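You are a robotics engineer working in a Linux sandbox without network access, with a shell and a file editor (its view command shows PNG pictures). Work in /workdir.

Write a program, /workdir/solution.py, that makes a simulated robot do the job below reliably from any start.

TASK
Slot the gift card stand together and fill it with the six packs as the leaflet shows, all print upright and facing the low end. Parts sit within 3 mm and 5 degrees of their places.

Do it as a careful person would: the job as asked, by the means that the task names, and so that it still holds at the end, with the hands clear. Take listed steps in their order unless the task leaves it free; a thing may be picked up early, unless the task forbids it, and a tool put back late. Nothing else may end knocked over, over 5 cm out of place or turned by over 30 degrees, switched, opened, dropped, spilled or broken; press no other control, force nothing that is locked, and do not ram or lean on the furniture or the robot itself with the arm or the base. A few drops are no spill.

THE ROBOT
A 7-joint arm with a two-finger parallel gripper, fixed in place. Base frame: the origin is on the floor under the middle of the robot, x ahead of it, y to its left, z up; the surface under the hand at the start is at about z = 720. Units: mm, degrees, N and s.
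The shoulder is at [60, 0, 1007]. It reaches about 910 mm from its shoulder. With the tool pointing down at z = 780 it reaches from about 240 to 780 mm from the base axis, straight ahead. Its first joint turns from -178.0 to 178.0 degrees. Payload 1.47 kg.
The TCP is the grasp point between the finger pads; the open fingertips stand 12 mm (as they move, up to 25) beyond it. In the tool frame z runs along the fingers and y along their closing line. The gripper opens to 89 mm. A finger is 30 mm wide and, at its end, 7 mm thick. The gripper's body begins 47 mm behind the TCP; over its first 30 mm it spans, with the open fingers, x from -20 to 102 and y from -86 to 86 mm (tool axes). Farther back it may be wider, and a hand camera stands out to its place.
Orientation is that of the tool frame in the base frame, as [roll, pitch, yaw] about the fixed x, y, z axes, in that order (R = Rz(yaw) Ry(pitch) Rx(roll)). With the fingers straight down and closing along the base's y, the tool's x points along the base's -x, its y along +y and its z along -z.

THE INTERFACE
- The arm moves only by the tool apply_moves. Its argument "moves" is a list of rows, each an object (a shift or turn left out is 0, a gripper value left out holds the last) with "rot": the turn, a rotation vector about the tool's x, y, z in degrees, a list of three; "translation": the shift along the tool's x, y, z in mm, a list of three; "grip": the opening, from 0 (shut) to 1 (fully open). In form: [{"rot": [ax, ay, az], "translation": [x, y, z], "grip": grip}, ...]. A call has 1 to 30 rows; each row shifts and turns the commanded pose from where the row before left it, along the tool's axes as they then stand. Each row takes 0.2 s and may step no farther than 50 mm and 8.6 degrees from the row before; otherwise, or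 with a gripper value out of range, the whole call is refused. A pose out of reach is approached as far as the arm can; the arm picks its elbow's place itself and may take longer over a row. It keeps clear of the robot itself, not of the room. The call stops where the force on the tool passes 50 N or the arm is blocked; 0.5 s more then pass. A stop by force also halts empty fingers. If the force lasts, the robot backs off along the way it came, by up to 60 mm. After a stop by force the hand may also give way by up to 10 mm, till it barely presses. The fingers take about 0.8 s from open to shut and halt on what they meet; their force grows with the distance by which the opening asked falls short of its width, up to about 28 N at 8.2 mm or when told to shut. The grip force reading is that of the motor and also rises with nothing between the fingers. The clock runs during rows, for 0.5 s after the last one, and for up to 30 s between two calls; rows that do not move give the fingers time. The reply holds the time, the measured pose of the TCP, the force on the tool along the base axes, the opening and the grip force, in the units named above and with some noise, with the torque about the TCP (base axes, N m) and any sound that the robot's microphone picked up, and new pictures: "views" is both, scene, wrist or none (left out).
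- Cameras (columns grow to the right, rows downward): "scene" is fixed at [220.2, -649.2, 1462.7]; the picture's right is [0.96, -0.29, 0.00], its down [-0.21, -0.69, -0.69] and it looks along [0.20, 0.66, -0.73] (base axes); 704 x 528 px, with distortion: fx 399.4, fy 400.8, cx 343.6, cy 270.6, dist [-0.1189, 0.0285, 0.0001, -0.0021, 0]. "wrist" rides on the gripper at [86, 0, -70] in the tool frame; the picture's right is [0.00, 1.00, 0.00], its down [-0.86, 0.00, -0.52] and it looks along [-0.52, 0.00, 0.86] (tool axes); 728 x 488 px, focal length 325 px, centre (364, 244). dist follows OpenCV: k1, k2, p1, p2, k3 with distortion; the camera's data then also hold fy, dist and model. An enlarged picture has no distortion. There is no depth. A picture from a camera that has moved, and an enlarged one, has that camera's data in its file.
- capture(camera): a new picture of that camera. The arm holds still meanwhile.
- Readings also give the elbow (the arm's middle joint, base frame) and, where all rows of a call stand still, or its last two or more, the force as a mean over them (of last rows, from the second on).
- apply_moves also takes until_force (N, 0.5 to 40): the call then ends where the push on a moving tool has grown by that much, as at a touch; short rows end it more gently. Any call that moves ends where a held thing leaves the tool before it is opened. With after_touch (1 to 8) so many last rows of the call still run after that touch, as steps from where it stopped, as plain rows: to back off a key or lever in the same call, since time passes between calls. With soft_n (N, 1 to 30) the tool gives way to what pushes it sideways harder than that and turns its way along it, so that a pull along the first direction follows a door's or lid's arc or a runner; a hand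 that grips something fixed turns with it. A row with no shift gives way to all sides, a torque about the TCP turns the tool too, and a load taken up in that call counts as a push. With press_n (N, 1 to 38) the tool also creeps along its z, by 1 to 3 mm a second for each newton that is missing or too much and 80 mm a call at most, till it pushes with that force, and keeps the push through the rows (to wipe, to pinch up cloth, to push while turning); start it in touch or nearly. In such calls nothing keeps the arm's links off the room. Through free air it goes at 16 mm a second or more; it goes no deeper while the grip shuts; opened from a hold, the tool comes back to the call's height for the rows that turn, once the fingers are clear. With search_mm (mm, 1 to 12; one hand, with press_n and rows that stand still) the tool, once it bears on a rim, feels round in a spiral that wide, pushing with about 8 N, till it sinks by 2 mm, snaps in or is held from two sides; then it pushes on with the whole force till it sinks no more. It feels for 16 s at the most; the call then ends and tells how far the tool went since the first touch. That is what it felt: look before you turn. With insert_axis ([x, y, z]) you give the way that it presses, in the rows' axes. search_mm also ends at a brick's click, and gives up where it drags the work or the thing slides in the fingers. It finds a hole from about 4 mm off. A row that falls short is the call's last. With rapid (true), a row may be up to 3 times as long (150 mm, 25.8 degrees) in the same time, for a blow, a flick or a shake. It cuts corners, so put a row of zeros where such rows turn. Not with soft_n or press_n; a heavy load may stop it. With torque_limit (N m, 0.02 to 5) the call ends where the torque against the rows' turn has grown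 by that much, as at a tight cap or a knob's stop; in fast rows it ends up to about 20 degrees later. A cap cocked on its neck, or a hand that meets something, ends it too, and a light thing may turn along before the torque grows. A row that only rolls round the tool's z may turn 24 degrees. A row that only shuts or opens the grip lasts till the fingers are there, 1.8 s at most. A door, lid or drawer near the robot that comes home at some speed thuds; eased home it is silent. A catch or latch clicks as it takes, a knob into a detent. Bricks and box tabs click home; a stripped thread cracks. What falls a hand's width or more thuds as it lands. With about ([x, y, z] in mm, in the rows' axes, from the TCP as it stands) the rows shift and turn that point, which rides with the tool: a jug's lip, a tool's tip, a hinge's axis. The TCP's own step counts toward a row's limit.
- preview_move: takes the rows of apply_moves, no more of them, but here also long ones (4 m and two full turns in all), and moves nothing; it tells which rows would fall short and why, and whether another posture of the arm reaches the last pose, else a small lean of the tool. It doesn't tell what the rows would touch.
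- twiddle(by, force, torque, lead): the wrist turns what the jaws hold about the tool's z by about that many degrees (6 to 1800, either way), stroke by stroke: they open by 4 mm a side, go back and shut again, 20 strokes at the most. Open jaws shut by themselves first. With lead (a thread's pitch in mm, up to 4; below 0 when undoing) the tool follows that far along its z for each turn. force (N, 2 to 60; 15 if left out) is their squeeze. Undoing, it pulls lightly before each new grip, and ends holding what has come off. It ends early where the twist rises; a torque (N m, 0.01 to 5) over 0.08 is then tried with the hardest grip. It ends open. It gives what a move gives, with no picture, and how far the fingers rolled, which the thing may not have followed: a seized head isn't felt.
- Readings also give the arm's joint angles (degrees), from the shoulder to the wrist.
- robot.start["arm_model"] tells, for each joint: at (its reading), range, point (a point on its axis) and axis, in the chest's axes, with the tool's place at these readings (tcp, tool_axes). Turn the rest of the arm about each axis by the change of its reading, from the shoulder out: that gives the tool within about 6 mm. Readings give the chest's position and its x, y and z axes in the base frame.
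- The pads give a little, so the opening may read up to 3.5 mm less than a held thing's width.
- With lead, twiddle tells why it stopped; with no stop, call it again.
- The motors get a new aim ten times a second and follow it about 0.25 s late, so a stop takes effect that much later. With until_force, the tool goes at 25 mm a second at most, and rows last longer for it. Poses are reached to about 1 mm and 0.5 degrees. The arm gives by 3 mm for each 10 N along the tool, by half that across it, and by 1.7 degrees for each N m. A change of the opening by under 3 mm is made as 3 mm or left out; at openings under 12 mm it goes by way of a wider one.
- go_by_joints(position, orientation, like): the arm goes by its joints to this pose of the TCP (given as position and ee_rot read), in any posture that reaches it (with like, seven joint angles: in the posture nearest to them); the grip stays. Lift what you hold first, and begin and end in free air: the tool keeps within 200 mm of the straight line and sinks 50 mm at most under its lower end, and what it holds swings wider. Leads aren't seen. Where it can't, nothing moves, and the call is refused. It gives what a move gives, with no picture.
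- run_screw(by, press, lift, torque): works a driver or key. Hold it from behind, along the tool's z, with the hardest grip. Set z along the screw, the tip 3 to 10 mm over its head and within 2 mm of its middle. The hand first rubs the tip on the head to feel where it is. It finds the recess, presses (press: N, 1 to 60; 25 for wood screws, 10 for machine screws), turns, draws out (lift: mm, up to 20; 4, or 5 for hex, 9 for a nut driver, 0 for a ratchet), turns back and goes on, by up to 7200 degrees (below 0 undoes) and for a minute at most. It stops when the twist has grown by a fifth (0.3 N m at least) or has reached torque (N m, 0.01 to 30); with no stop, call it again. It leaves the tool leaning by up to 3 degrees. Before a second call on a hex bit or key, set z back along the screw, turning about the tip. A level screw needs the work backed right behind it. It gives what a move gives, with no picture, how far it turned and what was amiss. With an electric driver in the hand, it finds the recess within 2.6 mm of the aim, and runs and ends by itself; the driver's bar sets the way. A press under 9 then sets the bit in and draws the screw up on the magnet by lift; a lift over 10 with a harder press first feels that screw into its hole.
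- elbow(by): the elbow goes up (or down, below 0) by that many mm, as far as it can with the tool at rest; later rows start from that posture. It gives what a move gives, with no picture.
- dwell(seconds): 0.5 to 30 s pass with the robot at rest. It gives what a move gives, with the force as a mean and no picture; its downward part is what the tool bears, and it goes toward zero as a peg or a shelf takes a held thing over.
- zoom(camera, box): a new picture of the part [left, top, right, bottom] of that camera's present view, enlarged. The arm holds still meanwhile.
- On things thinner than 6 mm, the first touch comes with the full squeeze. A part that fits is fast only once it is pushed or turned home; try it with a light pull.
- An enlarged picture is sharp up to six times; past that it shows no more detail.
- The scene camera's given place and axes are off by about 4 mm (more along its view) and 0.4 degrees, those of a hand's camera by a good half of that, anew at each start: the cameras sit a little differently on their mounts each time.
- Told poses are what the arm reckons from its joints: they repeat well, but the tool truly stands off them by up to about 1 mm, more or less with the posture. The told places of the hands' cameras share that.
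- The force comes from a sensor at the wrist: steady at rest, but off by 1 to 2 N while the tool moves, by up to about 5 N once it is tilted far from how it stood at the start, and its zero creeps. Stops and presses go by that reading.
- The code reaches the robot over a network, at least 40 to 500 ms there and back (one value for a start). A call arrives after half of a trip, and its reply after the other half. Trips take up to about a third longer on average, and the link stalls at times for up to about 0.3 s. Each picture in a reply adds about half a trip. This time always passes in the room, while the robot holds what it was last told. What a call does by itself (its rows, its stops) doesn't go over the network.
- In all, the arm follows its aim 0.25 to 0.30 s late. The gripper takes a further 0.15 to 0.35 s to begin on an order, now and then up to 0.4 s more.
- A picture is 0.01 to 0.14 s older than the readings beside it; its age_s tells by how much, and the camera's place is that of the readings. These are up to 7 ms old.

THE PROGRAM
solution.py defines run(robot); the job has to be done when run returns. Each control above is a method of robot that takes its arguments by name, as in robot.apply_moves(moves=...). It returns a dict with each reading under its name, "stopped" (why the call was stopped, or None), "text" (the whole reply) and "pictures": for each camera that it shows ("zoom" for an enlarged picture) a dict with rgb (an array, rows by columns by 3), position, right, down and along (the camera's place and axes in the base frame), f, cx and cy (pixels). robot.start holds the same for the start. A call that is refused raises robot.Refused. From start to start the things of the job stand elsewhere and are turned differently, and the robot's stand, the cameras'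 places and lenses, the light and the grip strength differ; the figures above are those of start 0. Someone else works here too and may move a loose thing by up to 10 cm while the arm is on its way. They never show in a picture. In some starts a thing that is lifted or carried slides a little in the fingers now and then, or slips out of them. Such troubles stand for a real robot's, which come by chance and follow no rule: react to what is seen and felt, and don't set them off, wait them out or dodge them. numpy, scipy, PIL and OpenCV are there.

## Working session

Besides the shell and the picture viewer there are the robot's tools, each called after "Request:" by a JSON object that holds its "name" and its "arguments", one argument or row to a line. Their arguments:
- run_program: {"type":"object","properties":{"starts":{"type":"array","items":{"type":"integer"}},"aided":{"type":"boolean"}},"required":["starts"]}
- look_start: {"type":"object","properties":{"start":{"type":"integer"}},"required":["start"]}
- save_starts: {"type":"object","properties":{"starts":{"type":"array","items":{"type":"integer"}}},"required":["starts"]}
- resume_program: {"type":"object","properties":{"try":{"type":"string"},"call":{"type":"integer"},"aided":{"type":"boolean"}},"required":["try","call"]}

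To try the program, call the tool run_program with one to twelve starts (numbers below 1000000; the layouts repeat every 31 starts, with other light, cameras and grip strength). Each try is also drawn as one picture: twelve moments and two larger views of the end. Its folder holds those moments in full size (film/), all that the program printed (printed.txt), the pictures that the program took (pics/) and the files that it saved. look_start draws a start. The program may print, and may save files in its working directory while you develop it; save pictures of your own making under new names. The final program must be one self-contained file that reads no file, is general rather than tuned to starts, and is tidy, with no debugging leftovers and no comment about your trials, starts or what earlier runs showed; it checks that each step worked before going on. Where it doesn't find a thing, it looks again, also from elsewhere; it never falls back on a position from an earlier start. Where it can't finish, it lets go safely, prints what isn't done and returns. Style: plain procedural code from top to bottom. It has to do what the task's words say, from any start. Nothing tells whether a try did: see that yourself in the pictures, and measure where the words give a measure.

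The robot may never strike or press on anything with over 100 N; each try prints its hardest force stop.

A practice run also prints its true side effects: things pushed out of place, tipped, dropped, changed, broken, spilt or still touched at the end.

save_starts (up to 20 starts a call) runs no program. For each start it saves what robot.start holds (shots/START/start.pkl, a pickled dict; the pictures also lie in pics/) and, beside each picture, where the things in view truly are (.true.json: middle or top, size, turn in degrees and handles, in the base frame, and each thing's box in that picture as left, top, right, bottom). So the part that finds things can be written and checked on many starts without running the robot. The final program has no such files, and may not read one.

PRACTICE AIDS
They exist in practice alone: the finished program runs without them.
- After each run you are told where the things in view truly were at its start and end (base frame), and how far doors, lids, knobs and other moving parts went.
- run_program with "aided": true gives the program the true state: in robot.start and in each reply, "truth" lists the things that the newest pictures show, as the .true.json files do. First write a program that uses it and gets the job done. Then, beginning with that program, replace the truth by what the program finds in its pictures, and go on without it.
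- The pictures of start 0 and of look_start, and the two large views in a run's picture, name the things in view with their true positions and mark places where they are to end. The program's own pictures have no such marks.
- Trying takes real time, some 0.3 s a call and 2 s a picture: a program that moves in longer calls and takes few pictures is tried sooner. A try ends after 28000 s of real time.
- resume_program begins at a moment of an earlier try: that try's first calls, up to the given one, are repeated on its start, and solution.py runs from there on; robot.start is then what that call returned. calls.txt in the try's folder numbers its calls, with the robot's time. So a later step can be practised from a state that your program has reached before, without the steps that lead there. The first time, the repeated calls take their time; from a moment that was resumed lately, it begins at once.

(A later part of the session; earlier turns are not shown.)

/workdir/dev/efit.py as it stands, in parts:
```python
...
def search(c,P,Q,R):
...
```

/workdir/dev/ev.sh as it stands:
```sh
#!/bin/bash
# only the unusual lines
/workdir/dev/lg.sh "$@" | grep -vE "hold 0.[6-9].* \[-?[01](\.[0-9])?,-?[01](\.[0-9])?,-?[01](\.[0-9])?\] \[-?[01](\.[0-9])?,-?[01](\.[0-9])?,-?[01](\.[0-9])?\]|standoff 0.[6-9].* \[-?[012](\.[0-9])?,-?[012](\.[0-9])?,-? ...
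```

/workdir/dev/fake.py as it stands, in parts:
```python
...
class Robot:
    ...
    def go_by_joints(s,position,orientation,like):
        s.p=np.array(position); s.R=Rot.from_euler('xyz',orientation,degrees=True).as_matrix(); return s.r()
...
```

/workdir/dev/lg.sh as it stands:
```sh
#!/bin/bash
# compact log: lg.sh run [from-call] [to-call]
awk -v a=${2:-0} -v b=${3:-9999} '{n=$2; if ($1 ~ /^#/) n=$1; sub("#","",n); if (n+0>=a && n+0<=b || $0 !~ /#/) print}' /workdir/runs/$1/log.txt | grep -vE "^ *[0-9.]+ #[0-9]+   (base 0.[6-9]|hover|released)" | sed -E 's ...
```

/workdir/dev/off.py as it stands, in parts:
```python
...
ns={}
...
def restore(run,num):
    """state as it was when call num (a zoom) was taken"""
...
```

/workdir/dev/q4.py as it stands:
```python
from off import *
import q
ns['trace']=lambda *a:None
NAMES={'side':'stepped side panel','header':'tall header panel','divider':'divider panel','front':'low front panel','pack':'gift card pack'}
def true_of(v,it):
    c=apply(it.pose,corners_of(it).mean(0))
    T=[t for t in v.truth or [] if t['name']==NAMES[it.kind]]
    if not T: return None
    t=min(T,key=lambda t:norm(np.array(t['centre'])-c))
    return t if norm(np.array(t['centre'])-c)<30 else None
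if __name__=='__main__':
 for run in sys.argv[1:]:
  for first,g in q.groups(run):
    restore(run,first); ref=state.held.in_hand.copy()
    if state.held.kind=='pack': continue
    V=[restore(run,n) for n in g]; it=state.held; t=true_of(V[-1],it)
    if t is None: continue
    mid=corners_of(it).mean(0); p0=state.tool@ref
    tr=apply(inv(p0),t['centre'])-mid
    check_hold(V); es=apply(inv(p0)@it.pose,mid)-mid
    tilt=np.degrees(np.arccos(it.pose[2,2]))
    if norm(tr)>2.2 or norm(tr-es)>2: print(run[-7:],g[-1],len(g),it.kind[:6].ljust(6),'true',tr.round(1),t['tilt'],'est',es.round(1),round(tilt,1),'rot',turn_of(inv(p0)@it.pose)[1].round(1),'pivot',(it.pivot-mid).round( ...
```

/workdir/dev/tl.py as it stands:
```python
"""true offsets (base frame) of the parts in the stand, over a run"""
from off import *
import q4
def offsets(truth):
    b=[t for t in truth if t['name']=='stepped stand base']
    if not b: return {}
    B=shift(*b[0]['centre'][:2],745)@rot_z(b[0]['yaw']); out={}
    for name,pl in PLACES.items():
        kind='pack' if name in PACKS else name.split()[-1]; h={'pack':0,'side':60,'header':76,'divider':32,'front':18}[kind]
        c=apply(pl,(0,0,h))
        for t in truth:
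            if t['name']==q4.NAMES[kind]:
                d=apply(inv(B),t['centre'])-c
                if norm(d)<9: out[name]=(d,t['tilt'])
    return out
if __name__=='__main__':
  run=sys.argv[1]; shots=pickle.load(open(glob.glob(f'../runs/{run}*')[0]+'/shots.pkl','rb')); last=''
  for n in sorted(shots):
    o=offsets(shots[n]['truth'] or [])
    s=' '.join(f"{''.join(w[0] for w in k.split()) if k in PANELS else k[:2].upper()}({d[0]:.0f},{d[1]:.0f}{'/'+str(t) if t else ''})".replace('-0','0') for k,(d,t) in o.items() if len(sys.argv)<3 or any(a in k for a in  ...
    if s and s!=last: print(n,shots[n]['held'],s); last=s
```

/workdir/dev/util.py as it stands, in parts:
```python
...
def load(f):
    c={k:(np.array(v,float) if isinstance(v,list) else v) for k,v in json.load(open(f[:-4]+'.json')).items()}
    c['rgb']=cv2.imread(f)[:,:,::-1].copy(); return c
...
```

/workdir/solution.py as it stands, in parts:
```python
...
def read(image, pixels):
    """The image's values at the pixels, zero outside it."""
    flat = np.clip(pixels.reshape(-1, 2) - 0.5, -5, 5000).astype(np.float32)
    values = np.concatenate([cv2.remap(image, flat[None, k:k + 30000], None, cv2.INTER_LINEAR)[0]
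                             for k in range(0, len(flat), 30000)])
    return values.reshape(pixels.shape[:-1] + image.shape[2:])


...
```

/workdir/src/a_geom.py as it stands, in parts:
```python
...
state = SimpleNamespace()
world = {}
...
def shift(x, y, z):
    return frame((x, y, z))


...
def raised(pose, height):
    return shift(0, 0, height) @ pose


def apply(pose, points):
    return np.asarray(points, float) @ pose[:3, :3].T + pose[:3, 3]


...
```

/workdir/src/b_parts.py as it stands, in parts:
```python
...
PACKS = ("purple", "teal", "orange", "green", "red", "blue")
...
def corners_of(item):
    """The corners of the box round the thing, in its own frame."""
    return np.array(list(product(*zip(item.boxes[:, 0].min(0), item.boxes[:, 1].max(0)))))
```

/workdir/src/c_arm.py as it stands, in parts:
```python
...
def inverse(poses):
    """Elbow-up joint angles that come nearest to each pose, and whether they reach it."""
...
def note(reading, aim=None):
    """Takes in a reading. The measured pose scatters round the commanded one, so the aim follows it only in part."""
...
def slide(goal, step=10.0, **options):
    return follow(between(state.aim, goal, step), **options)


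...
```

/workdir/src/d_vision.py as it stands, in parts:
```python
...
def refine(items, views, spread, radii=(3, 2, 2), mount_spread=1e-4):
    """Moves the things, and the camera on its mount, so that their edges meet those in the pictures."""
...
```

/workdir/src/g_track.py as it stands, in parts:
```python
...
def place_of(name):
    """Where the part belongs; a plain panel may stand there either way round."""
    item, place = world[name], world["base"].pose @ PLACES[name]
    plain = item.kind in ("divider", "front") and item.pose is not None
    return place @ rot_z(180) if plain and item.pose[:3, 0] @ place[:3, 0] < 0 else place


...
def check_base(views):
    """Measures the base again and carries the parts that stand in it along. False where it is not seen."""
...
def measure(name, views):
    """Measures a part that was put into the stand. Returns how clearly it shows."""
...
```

```bash
cd /workdir; for s in 13 9 10 20; do echo "== $s"; W=150 dev/ev.sh 020_start$s | grep -vE "found|print|PART .* w[0-9]|down 0 e\[[^]]*,-?[0-2](\.[0-9])?\] |set down e\[[^]]*,-?[0-2](\.[0-9])?\] |gripped|PART .* None|board 0|base \[|leaflet"; done
```

```text
== 13
 34.8 #17 mount [0 1.4 -3.3] [0.2 0.01 0.28] 5 0.79
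 186.3 #98 down 0 e[-0.2,0.4,8.2] F[-0.1,0.4,-0.7] w4.0 STOP
 186.3 #99 hold 0.79 [0.2,0,-6.3] [0,-0.6,0]
 261.1 #134 UNWIND [73.9,-23.7,-144,133.5,85.3,45,-149]
 267.6 #137 UNWIND [100.3,-43.9,-131.5,74.7,20.6,109.2,-119]
 289.5 #149 UNWIND [107.9,-64.6,-140.6,67.1,10,99.5,-129.4]
 #152 elbow: out of reach,approached as far as the arm can: row 1
 300.0 #154 UNWIND [128.8,45.9,-140.4,148.6,26.8,49.8,-174.9]
 #155 apply_moves: out of reach,approached as far as the arm can: row 1 (row 1: the arm would meet the robot's body; short by 20.0 mm and 0.0 degrees)
 326.5 #164 hold 0.86 [0,0.2,-2.2] [0,-2.3,0.1]
 #206 apply_moves: heard: thud | stopped in row 16: the held thing left the tool; the commanded pose is now the measured one
 424.0 #206 LOST teal F[0,0.5,0.2] w50.4 STOP
 469.1 #228 ASIDE teal None None
 469.1 #228 ASIDE red w58 plumb0 [-180,60,42.5] [0,0,45]
 514.2 #243 ASIDE teal w58 plumb30 [-240,-100,9] [-69.3,69.3,-69.3]
 562.0 #258 ASIDE teal w58 plumb15 [-320,-100,9] [-69.3,69.3,-69.3]
 594.5 #272 ASIDE teal w58 plumb30 [-320,-100,42.5] [0,0,-45]
 #293 apply_moves: heard: thud | stopped in row 11: the held thing left the tool; the commanded pose is now the measured one
 637.5 #293 LOST teal F[0.8,-0.4,0.3] w51.2 STOP
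 682.4 #315 ASIDE teal w58 plumb18 [-320,-100,9] [69.3,69.3,69.3]
 716.7 #328 ASIDE teal w58 plumb30 [-320,-100,42.5] [0,0,45]
 821.8 #379 ASIDE green w18 plumb0 [-320,-100,42.5] [0,0,0]
 #388 apply_moves: stopped in row 7: the held thing left the tool; the commanded pose is now the measured one
 847.5 #388 LOST green F[0.2,-0.1,-0.4] w10.4 STOP
 895.7 #410 ASIDE green w18 plumb2 [-320,-100,42.5] [0,0,0]
1030.7 #467 ASIDE blue w18 plumb15 [-180,20,42.5] [0,0,45]
 #490 apply_moves: stopped in row 8: the held thing left the tool; the commanded pose is now the measured one
1090.7 #490 LOST blue F[0.1,-0.2,-0.1] w51.2 STOP
1173.5 #523 hold 0.81 [0,0.8,-4.6] [-0.8,0,0.1]
== 9
 32.2 #16 mount [-1 1.3 -0.8] [0.23 -0.16 -0.12] 5 0.79
 62.2 #29 ASIDE red w58 plumb14 [180,100,9] [84.9,35.2,35.2]
 145.3 #59 down 0 e[-0.2,0.2,8.2] F[-0.4,-0.6,0.2] w4.0 STOP
 #60 apply_moves: the tool went since the first touch: [-0.3,-0.4,-8] | stopped in row 3: it sank and bears again,or is held from two sides; the comma
 148.8 #60 searched e[0,0.2,0.3] F[-0.5,-2.4,5.8] w4.0 STOP
 382.3 #180 hold 0.92 [-0.8,0,-4.2] [0,3.4,0]
 382.3 #180 above 8.63
 419.7 #195 hold 0.72 [0.5,3.2,1.2] [-0.8,-0.1,-0.1]
 461.8 #214 hold 0.85 [-0.3,2.1,-3] [-0.7,0.1,0]
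 527.8 #245 ASIDE green w18 plumb0 [-180,-100,42.5] [0,0,45]
 554.9 #255 hold 0.85 [-0.6,0.3,-4.5] [0,0.3,-0.5]
 601.5 #278 ASIDE red w58 plumb45 [-180,-100,42.5] [0,0,45]
 653.1 #297 ASIDE red w58 plumb45 [-180,-100,9] [-41.8,100.8,-100.8]
 #305 apply_moves: out of reach,approached as far as the arm can: row 12 (row 12: joint 1 at its end (1 is at the shoulder); short by 5.0 mm and 4.0 d
 #307 elbow: out of reach,approached as far as the arm can: row 1
 685.2 #312 ASIDE red w58 plumb45 [-180,-100,9] [69.3,-69.3,-69.3]
 #314 apply_moves: out of reach,approached as far as the arm can: row 20 (row 20: joint 1 at its end (1 is at the shoulder); short by 4.0 mm and 7.0 d
 #315 apply_moves: out of reach,approached as far as the arm can: row 1 (row 1: joint 1 at its end (1 is at the shoulder); short by 18.0 mm and 0.0 de
 701.5 #315 ASIDE red w58 plumb30 [-180,-100,9] [-69.3,69.3,-69.3]
 747.8 #330 ASIDE red w58 plumb45 [-180,-100,42.5] [0,0,45]
 #339 apply_moves: stopped in row 28: the held thing left the tool; the commanded pose is now the measured one
 777.3 #339 LOST red F[-0.8,0.1,0.7] w48.0 STOP
 835.4 #363 ASIDE red w58 plumb31 [-180,-100,42.5] [0,0,45]
 865.6 #373 hold 0.87 [-0.8,2.7,0] [2.9,0.4,-0.1]
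 911.7 #396 ASIDE blue w58 plumb15 [-180,-100,42.5] [0,0,45]
 #417 apply_moves: stopped in row 4: the held thing left the tool; the commanded pose is now the measured one
 955.2 #417 LOST blue F[-0.9,0.7,0.9] w50.4 STOP
== 10
 33.1 #16 mount [2.3 2.7 6.9] [-0.11 0.05 -0.1] 5 0.80
 248.8 #115 hold 0.78 [0.1,0,0] [0,-2.5,0]
 #158 apply_moves: stopped in row 6: the held thing left the tool; the commanded pose is now the measured one
 348.8 #158 LOST front F[0.6,-0.5,0.6] w0.0 STOP
 421.8 #187 NO ROUTE
 496.7 #221 ASIDE teal w58 plumb15 [-320,-100,42.5] [0,0,0]
 566.1 #248 hold 0.87 [0,0.2,-3.9] [-0.5,0,0.2]
 635.7 #277 ASIDE green w18 plumb0 [-240,-100,42.5] [0,0,0]
 #287 apply_moves: stopped in row 14: the held thing left the tool; the commanded pose is now the measured one
 670.6 #287 LOST green F[0.1,-0.8,0.6] w10.8 STOP
 731.1 #311 ASIDE green w58 plumb45 [-240,-100,42.5] [0,0,45]
 #320 apply_moves: stopped in row 18: the held thing left the tool; the commanded pose is now the measured one
 765.0 #320 LOST green F[0.4,-0.8,1.1] w51.2 STOP
 826.2 #345 ASIDE green w58 plumb59 [-240,-100,42.5] [0,0,0]
 855.1 #355 hold 0.84 [-0.5,-2.1,0.5] [0.2,0,-0.2]
 974.0 #402 ASIDE blue w58 plumb0 [-240,-100,42.5] [0,0,0]
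 #425 apply_moves: heard: thud | stopped in row 6: the held thing left the tool; the commanded pose is now the measured one
1031.7 #425 LOST blue F[0.1,-1.3,0.8] w49.2 STOP
1087.0 #449 ASIDE blue w18 plumb30 [-180,-100,42.5] [0,0,45]
== 20
 44.1 #17 mount [-1.9 1.7 2.4] [0.19 -0.03 -0.22] 5 0.80
 73.9 #30 ASIDE blue w58 plumb1 [-180,20,9] [-69.3,-69.3,69.3]
 113.7 #39 hold 0.77 [-0.2,-4,2] [-4.7,0.3,0.2]
 119.5 #41 set down e[-0.5,0.6,7.8] F[0.1,0.2,-0.2] w58.8 STOP
 239.2 #96 hold 0.72 [2.3,0.2,-1.5] [0.1,-4.6,-0.2]
 241.6 #100 hold 0.79 [-3.4,-0.1,-0.8] [0,0.4,0]
 444.7 #183 hold 0.89 [-1.1,0,-2.2] [0,0.5,0]
 456.1 #187 ASIDE purple w18 plumb0 [-320,-100,42.5] [0,0,0]
 486.8 #197 hold 0.83 [-1.7,0.4,-19.9] [-0.8,0,-0.1]
 539.5 #213 hold 0.55 [-0.1,1.8,-7.8] [-5.7,0.1,0.3]
 552.3 #218 down 0 e[-0.1,-0.2,7.8] F[-1.1,-0.2,-0.2] w58.0 STOP
 552.3 #219 hold 0.56 [-0.1,-2.3,-4.5] [4.5,0,-0.1]
 552.3 #219 above 5.25
 647.2 #254 hold 0.81 [-0.3,2.4,-6.3] [-1.5,0,0.1]
 650.7 #256 hold 0.84 [0,-0.2,-2.3] [-0.2,0,0]
 820.2 #318 hold 0.89 [0.1,1.4,-3.8] [-1.2,0,0]
 840.9 #328 placed header 0.77 [0.5,0,-2.3] [0.4,-0.1,-0.1]
```

```bash
cd /workdir; W=170 dev/lg.sh 020_start10 150 200; W=200 dev/lg.sh 020_start13 128 160; sed -n '131,138p' runs/020_start13/calls.txt
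```

```text
 331.8 #151 placed left side 0.57 [-0.6,0.4,0.1] [-0.7,-0.1,-0.1]
 331.8 #151 placed right side 0.65 [0.1,0.5,0.1] [-0.4,0.1,-0.1]
 331.8 #151 placed front divider 0.84 [1,0.2,0.3] [-0.1,0.3,0.2]
 331.8 #151 PART front w4 z[-0.5,0,-0.87] cam[-0.9,0,0.5] plumb30
 340.2 #154 standoff 0.92 [0.1,0.1,0] [0.1,0,0]
 347.1 #157 gripped 4.00 25.50
 #158 apply_moves: stopped in row 6: the held thing left the tool; the commanded pose is now the measured one
 348.8 #158 LOST front F[0.6,-0.5,0.6] T[0.02,0.08,0.06] w0.0 STOP
 400.1 #180 found front [0.68,0.26,0.57] [221.7,-42.4,-0.2] [0.5,-0.5,-89.8]
 400.1 #180 print teal [nan nan 0 0] 0 False
 400.1 #180 print green [nan nan 0 0] 0 False
 400.1 #180 PART front w4 z[-0.64,0,-0.77] cam[-0.8,0,0.6] plumb40
 412.2 #183 standoff 0.84 [1.2,-0.2,0] [-0.3,0,-0.1]
 419.5 #186 gripped 4.00 26.00
 421.8 #187 NO ROUTE
 428.5 #189 hold 0.86 [-0.3,0,0.4] [0,0.9,0]
 430.8 #193 hold 0.82 [0.2,0,0.6] [0,0.7,0]
 439.9 #196 down 0 e[1,-0.4,1.8] r[-0.2,0,0] F[0,-1.1,3.3] T[0.08,0.02,-0.05] w4.0 
 439.9 #197 hold 0.71 [0.1,0,0.3] [0,0.6,0]
 439.9 #197 above 3.85
 252.3 #130 standoff 0.83 [0.4,0.2,-0.1] [-0.1,0,0]
 258.9 #133 gripped 4.00 25.30
 261.1 #134 UNWIND [73.9,-23.7,-144,133.5,85.3,45,-149]
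 267.6 #137 hold 0.77 [0,0,-0.5] [0,-0.1,0]
 267.6 #137 UNWIND [100.3,-43.9,-131.5,74.7,20.6,109.2,-119]
 273.2 #142 hold 0.88 [0.2,0.1,-0.4] [0,0.2,0]
 284.9 #146 down 0 e[-0.1,-0.1,0.7] r[-0.1,0.1,-0.1] F[-0.9,1.3,0.8] T[-0.11,-0.24,0.17] w4.0 
 284.9 #147 hold 0.89 [0.1,0,-0.1] [0,0,0]
 284.9 #147 above 0.89
 289.5 #149 UNWIND [107.9,-64.6,-140.6,67.1,10,99.5,-129.4]
 #152 elbow: out of reach,approached as far as the arm can: row 1
 298.0 #153 placed left side 0.64 [-0.1,-0.4,0.2] [0.3,0,0.1]
 298.0 #153 placed front divider 0.84 [0.7,0,0.4] [0,0.2,-0.1]
 298.0 #153 placed right side 0.61 [-0.1,-0.4,0.3] [0.3,0.1,0.1]
 298.0 #153 PART front w4 z[-0.88,0,-0.47] cam[-0.5,0,0.9] plumb62
 300.0 #154 UNWIND [128.8,45.9,-140.4,148.6,26.8,49.8,-174.9]
 #155 apply_moves: out of reach,approached as far as the arm can: row 1 (row 1: the arm would meet the robot's body; short by 20.0 mm and 0.0 degrees)
 311.6 #158 standoff 0.86 [0.1,0.2,0] [-0.1,0,0.1]
131 253.7 s apply_moves
132 257.3 s apply_moves
133 258.9 s apply_moves
134 261.1 s apply_moves
135 263.9 s apply_moves
136 267.6 s apply_moves
137 267.6 s zoom
138 269.5 s apply_moves
```

View /workdir/runs/020_start13/film.png

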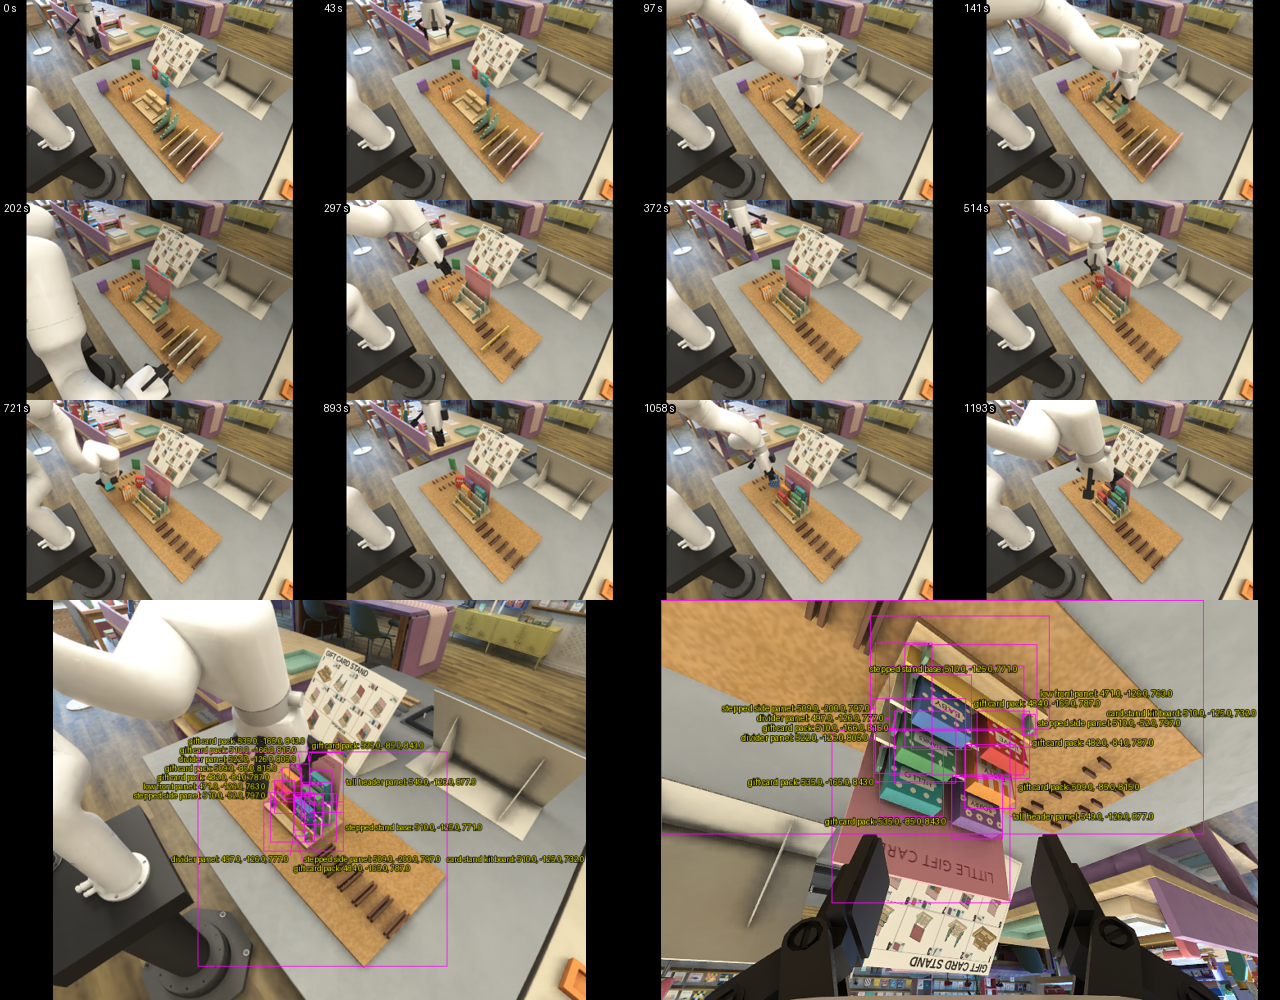

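```bash
cd /workdir; cat > /tmp/exp.py <<'E'

def trace(*a): print(*a)
def run(robot):
    state.robot, state.arm, state.held, state.opening = robot, ARM, None, 4
    state.chest = shift(*robot.start["chest position"])
    state.shoulder = apply(state.chest, state.arm["point"][0])
    note(robot.start)
    slide(raised(state.tool, max(0, 1120 - state.tool[2, 3])), 30)
    print(state.reading["joint angles"], state.reading["position"], state.reading["elbow"])
    here = state.tool
    out = np.r_[here[:2, 3] - state.shoulder[:2], 0]; out /= norm(out)
    for up, far in ((30, 0), (100, 0), (200, 0), (30, 100), (100, 150), (30, -100), (200, 200)):
        goal = shift(*(out * far)) @ raised(here, up)
        like, ok = inverse(goal)
        angles = Rotation.from_matrix(goal[:3, :3]).as_euler("xyz", degrees=True)
        print(up, far, like.round(), ok)
        try:
            note(robot.go_by_joints(position=goal[:3, 3].tolist(), orientation=angles.tolist(), like=like[0].tolist()))
            print("OK", state.reading["joint angles"]); break
        except robot.Refused as e:
            print("refused", e)
E
python3 - <<'E'
import pickle
a=pickle.load(open('/workdir/shots/13/start.pkl','rb'))['arm_model']
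src=''.join(open(f'/workdir/src/{f}').read() for f in ('a_geom.py','b_parts.py','c_arm.py'))
open('/workdir/solution.py','w').write(src+f'\nARM={a!r}\n'+open('/tmp/exp.py').read())
E
python3 -m py_compile solution.py
```

```text
(no output)
```

Request:
{"name": "resume_program", "arguments": {
  "try": "020_start13",
  "call": 134
}}

```text
start 13: the program ran to its end; ended at 268 s after 6 calls; force stops 0; side effects: cs wall0 is still touched; picture: runs/021_start13/film.png
truly, at the start (base frame, mm): stepped side panel middle [470.0, -255.0, 789.0], turned -90.0 degrees; stepped side panel middle [470.0, -301.0, 789.0], turned -90.0 degrees; low front panel middle [470.0, -347.0, 747.0], turned 180.0 degrees; divider panel middle [470.0, -393.0, 761.0], turned 180.0 degrees; divider panel middle [470.0, -439.0, 761.0], turned 180.0 degrees; tall header panel middle [470.0, -485.0, 805.0], turned 180.0 degrees; gift card pack middle [714.0, 85.0, 762.0], turned -107.0 degrees; gift card pack middle [615.0, -145.0, 771.0], turned -137.0 degrees; gift card pack middle [453.0, 24.0, 771.0], turned -2.0 degrees; gift card pack middle [676.0, 258.0, 762.0], turned 123.0 degrees; gift card pack middle [374.0, 176.0, 771.0], turned -177.0 degrees; gift card pack middle [706.0, -20.0, 762.0], turned -95.0 degrees; stepped stand base middle [510.0, -125.0, 771.0], turned -90.0 degrees
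truly, at the end (base frame, mm): stepped side panel middle [510.0, -52.0, 797.0], turned -90.0 degrees; stepped side panel middle [510.0, -200.0, 797.0], turned -90.0 degrees; low front panel middle [470.0, -347.0, 747.0], turned -180.0 degrees; divider panel middle [561.0, -512.0, 1194.0], turned -180.0 degrees; divider panel middle [522.0, -126.0, 805.0], turned -90.0 degrees; tall header panel middle [549.0, -126.0, 877.0], turned -90.0 degrees; gift card pack middle [714.0, 85.0, 762.0], turned -107.0 degrees; gift card pack middle [615.0, -145.0, 771.0], turned -137.0 degrees; gift card pack middle [453.0, 24.0, 771.0], turned -2.0 degrees; gift card pack middle [676.0, 258.0, 762.0], turned 123.0 degrees; gift card pack middle [706.0, -20.0, 762.0], turned -95.0 degrees
[68.7, 15.8, -147.6, 124.0, 74.2, 74.6, -105.4] [361.5, -393.6, 1120.1] [99.7, 23.9, 1300.9]
30 0 [[-74. -14.   0. 121.  66.  68. -99.]] [ True]
refused it found no way there; nothing moved
100 0 [[-75. -14.   0. 112.  63.  73. -90.]] [ True]
refused it found no way there; nothing moved
200 0 [[-76. -11.   0.  94.  60.  81. -78.]] [ True]
refused it found no way there; nothing moved
30 100 [[-69.   4.   0. 102.  66.  64. -96.]] [ True]
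refused it found no way there; nothing moved
100 150 [[-69.  14.   0.  81.  62.  69. -84.]] [ True]
OK [-67.5, 13.9, -1.4, 80.6, 62.1, 69.1, -84.3]
```

```bash
cd /workdir/dev; cat > q8.py <<'E'
from off import *
import tl,re
rows=[]
for run in sys.argv[1:]:
    d=glob.glob(f'../runs/{run}*')[0]; shots=pickle.load(open(d+'/shots.pkl','rb')); L=open(d+'/log.txt').read().split('\n'); down=None; out=''
    for l in L:
        m=re.search(r'down \S* ?e\[([^]]*)\]',l)
        if m: down=eval(m[1])
        m=re.search(r'#(\d+)\s+placed (\w+) [\d.]+ \[([^]]*)\] \[([^]]*)\]',l)
        if m and m[2] in PACKS and down:
            o=tl.offsets(shots[int(m[1])]['truth'] or []).get(m[2])
            if o: rows.append(np.r_[down[:2],eval(m[3])[:2],o[0][:2]]); out+=f" {m[2][:2]} {down[1]:.1f}/{eval(m[3])[1]:.1f}/{o[0][1]:.1f}"
            down=None
    print(run,out)
rows=np.array(rows); print(rows.mean(0).round(2),rows.std(0).round(2),(rows[:,2:4]-rows[:,4:]).std(0).round(2))
E
python3 q8.py 020_start24 020_start9 020_start10 020_start13 020_start20 017_start0 017_start18 017_start20
```

```text
020_start24  pu -0.8/-0.9/-2.7 te -0.7/-0.8/-2.0 or 0.4/-0.4/-1.4 gr -0.3/-0.5/-1.4 re -0.2/-0.6/-0.9 bl -0.1/-0.4/-0.2
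020_start9  pu 0.3/-0.4/-1.3 te -0.0/-0.4/-1.3 or 0.5/-0.8/-1.4 gr 0.6/-0.5/-1.4 re -0.6/-0.3/-0.9 bl -0.2/0.2/-0.2
020_start10  pu -1.0/-1.1/-1.3 te 1.0/-0.1/0.2 or -0.1/-0.7/-1.4 gr 0.2/0.2/0.7 re 0.0/-0.7/-0.9 bl 0.1/-0.0/-0.2
020_start13  pu 0.7/-0.4/-1.0 te 0.0/-0.2/-1.0 or 0.2/-0.8/-1.0 gr -0.6/0.3/0.0 re -0.7/-1.2/-2.0 bl 1.2/0.2/0.0
020_start20  pu -0.2/1.0/2.0 te -0.2/-0.6/-2.0 or -0.1/-1.1/-2.0 gr -0.1/-0.5/-1.0 re -0.3/-0.9/-1.0 bl 1.1/-0.5/-1.0
017_start0  pu -1.0/-1.0/-2.0 te 0.3/-0.2/-1.0 or -0.6/-0.7/-2.0 gr 0.3/-0.4/-1.0 re -0.4/-0.6/-1.0 bl -0.5/-1.0/-2.0
017_start18  pu 0.5/-0.6/-0.5 te 0.3/-0.4/-0.6 or 1.0/-0.2/-0.7 gr -0.8/-0.1/0.7 re 0.2/-0.3/-0.9 bl -0.5/-1.0/-3.1
017_start20  pu 0.1/-0.7/-2.0 te -0.6/-0.7/-3.0 or 0.3/-1.2/-2.0 gr 0.2/-0.7/-2.0 re -0.2/-0.9/-2.0
[ 0.04 -0.03 -0.29 -0.5   0.21 -1.12] [0.36 0.54 0.59 0.43 0.61 0.96] [0.6  0.64]
```

```bash
cd /workdir/dev; cat > q9.py <<'E'
from off import *
import tl,re
ns['trace']=lambda *a:None
rows={}
for run in sys.argv[1:]:
    d=glob.glob(f'../runs/{run}*')[0]; L=open(d+'/log.txt').read().split('\n'); seen=set()
    for l in L:
        m=re.search(r'#(\d+)\s+placed (\w+) [\d.]+ \[([^]]*)\] \[([^]]*)\]',l)
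        if m and (m[2] in PACKS and m[2] not in seen or m[2] in('header','front') and 'divider' not in l):
            name='header' if m[2]=='front' else m[2]
            seen.add(name); v=restore(run,int(m[1])); o=tl.offsets(v.truth or []).get(name)
            if not o or state.held: continue
            check_base([v]); measure(name,[v]); it=world[name]; mid=corners_of(it).mean(0); r=[]
            f=lambda:(apply(inv(place_of(name))@it.pose,mid)-mid)[:2]
            r+=[f()]; p=it.pose
            refine([it],[v],(2,2,0.3,1,0.3,1)); r+=[f()]
            it.pose=place_of(name); refine([it],[v],(2,2,0.1,0.5,0.1,1),(5,3,2,2)); r+=[f()]
            rows.setdefault(it.kind,[]).append(np.r_[np.ravel(r),o[0][:2]])
for k,R in rows.items():
    R=np.array(R); print(k,len(R),'truth',R[:,-2:].mean(0).round(2),R[:,-2:].std(0).round(2))
    for j in range(3): e=R[:,2*j:2*j+2]-R[:,-2:]; print('  ',e.mean(0).round(2),e.std(0).round(2),abs(e).max(0).round(1),R[:,2*j:2*j+2].std(0).round(2))
E
python3 q9.py 020_start24 020_start9 020_start10 020_start13 020_start20 017_start0 017_start18 017_start20
```

```text
header 34 truth [ 0.71 -0.26] [1.08 0.66]
   [-0.41  0.42] [0.64 0.67] [1.4 1.5] [1.34 0.51]
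   [-0.46  0.95] [0.82 0.81] [1.5 2.2] [1.5 0.7]
   [-0.3   0.53] [0.8  0.76] [1.6 1.9] [1.51 1.26]
pack 47 truth [ 0.21 -1.12] [0.61 0.96]
   [-0.5   0.61] [0.59 0.64] [1.7 2.3] [0.59 0.43]
   [-0.52  0.53] [0.61 0.56] [1.8 2.1] [0.66 0.64]
   [-0.26 -0.25] [0.43 0.4 ] [1.1 1.2] [0.59 0.87]
```

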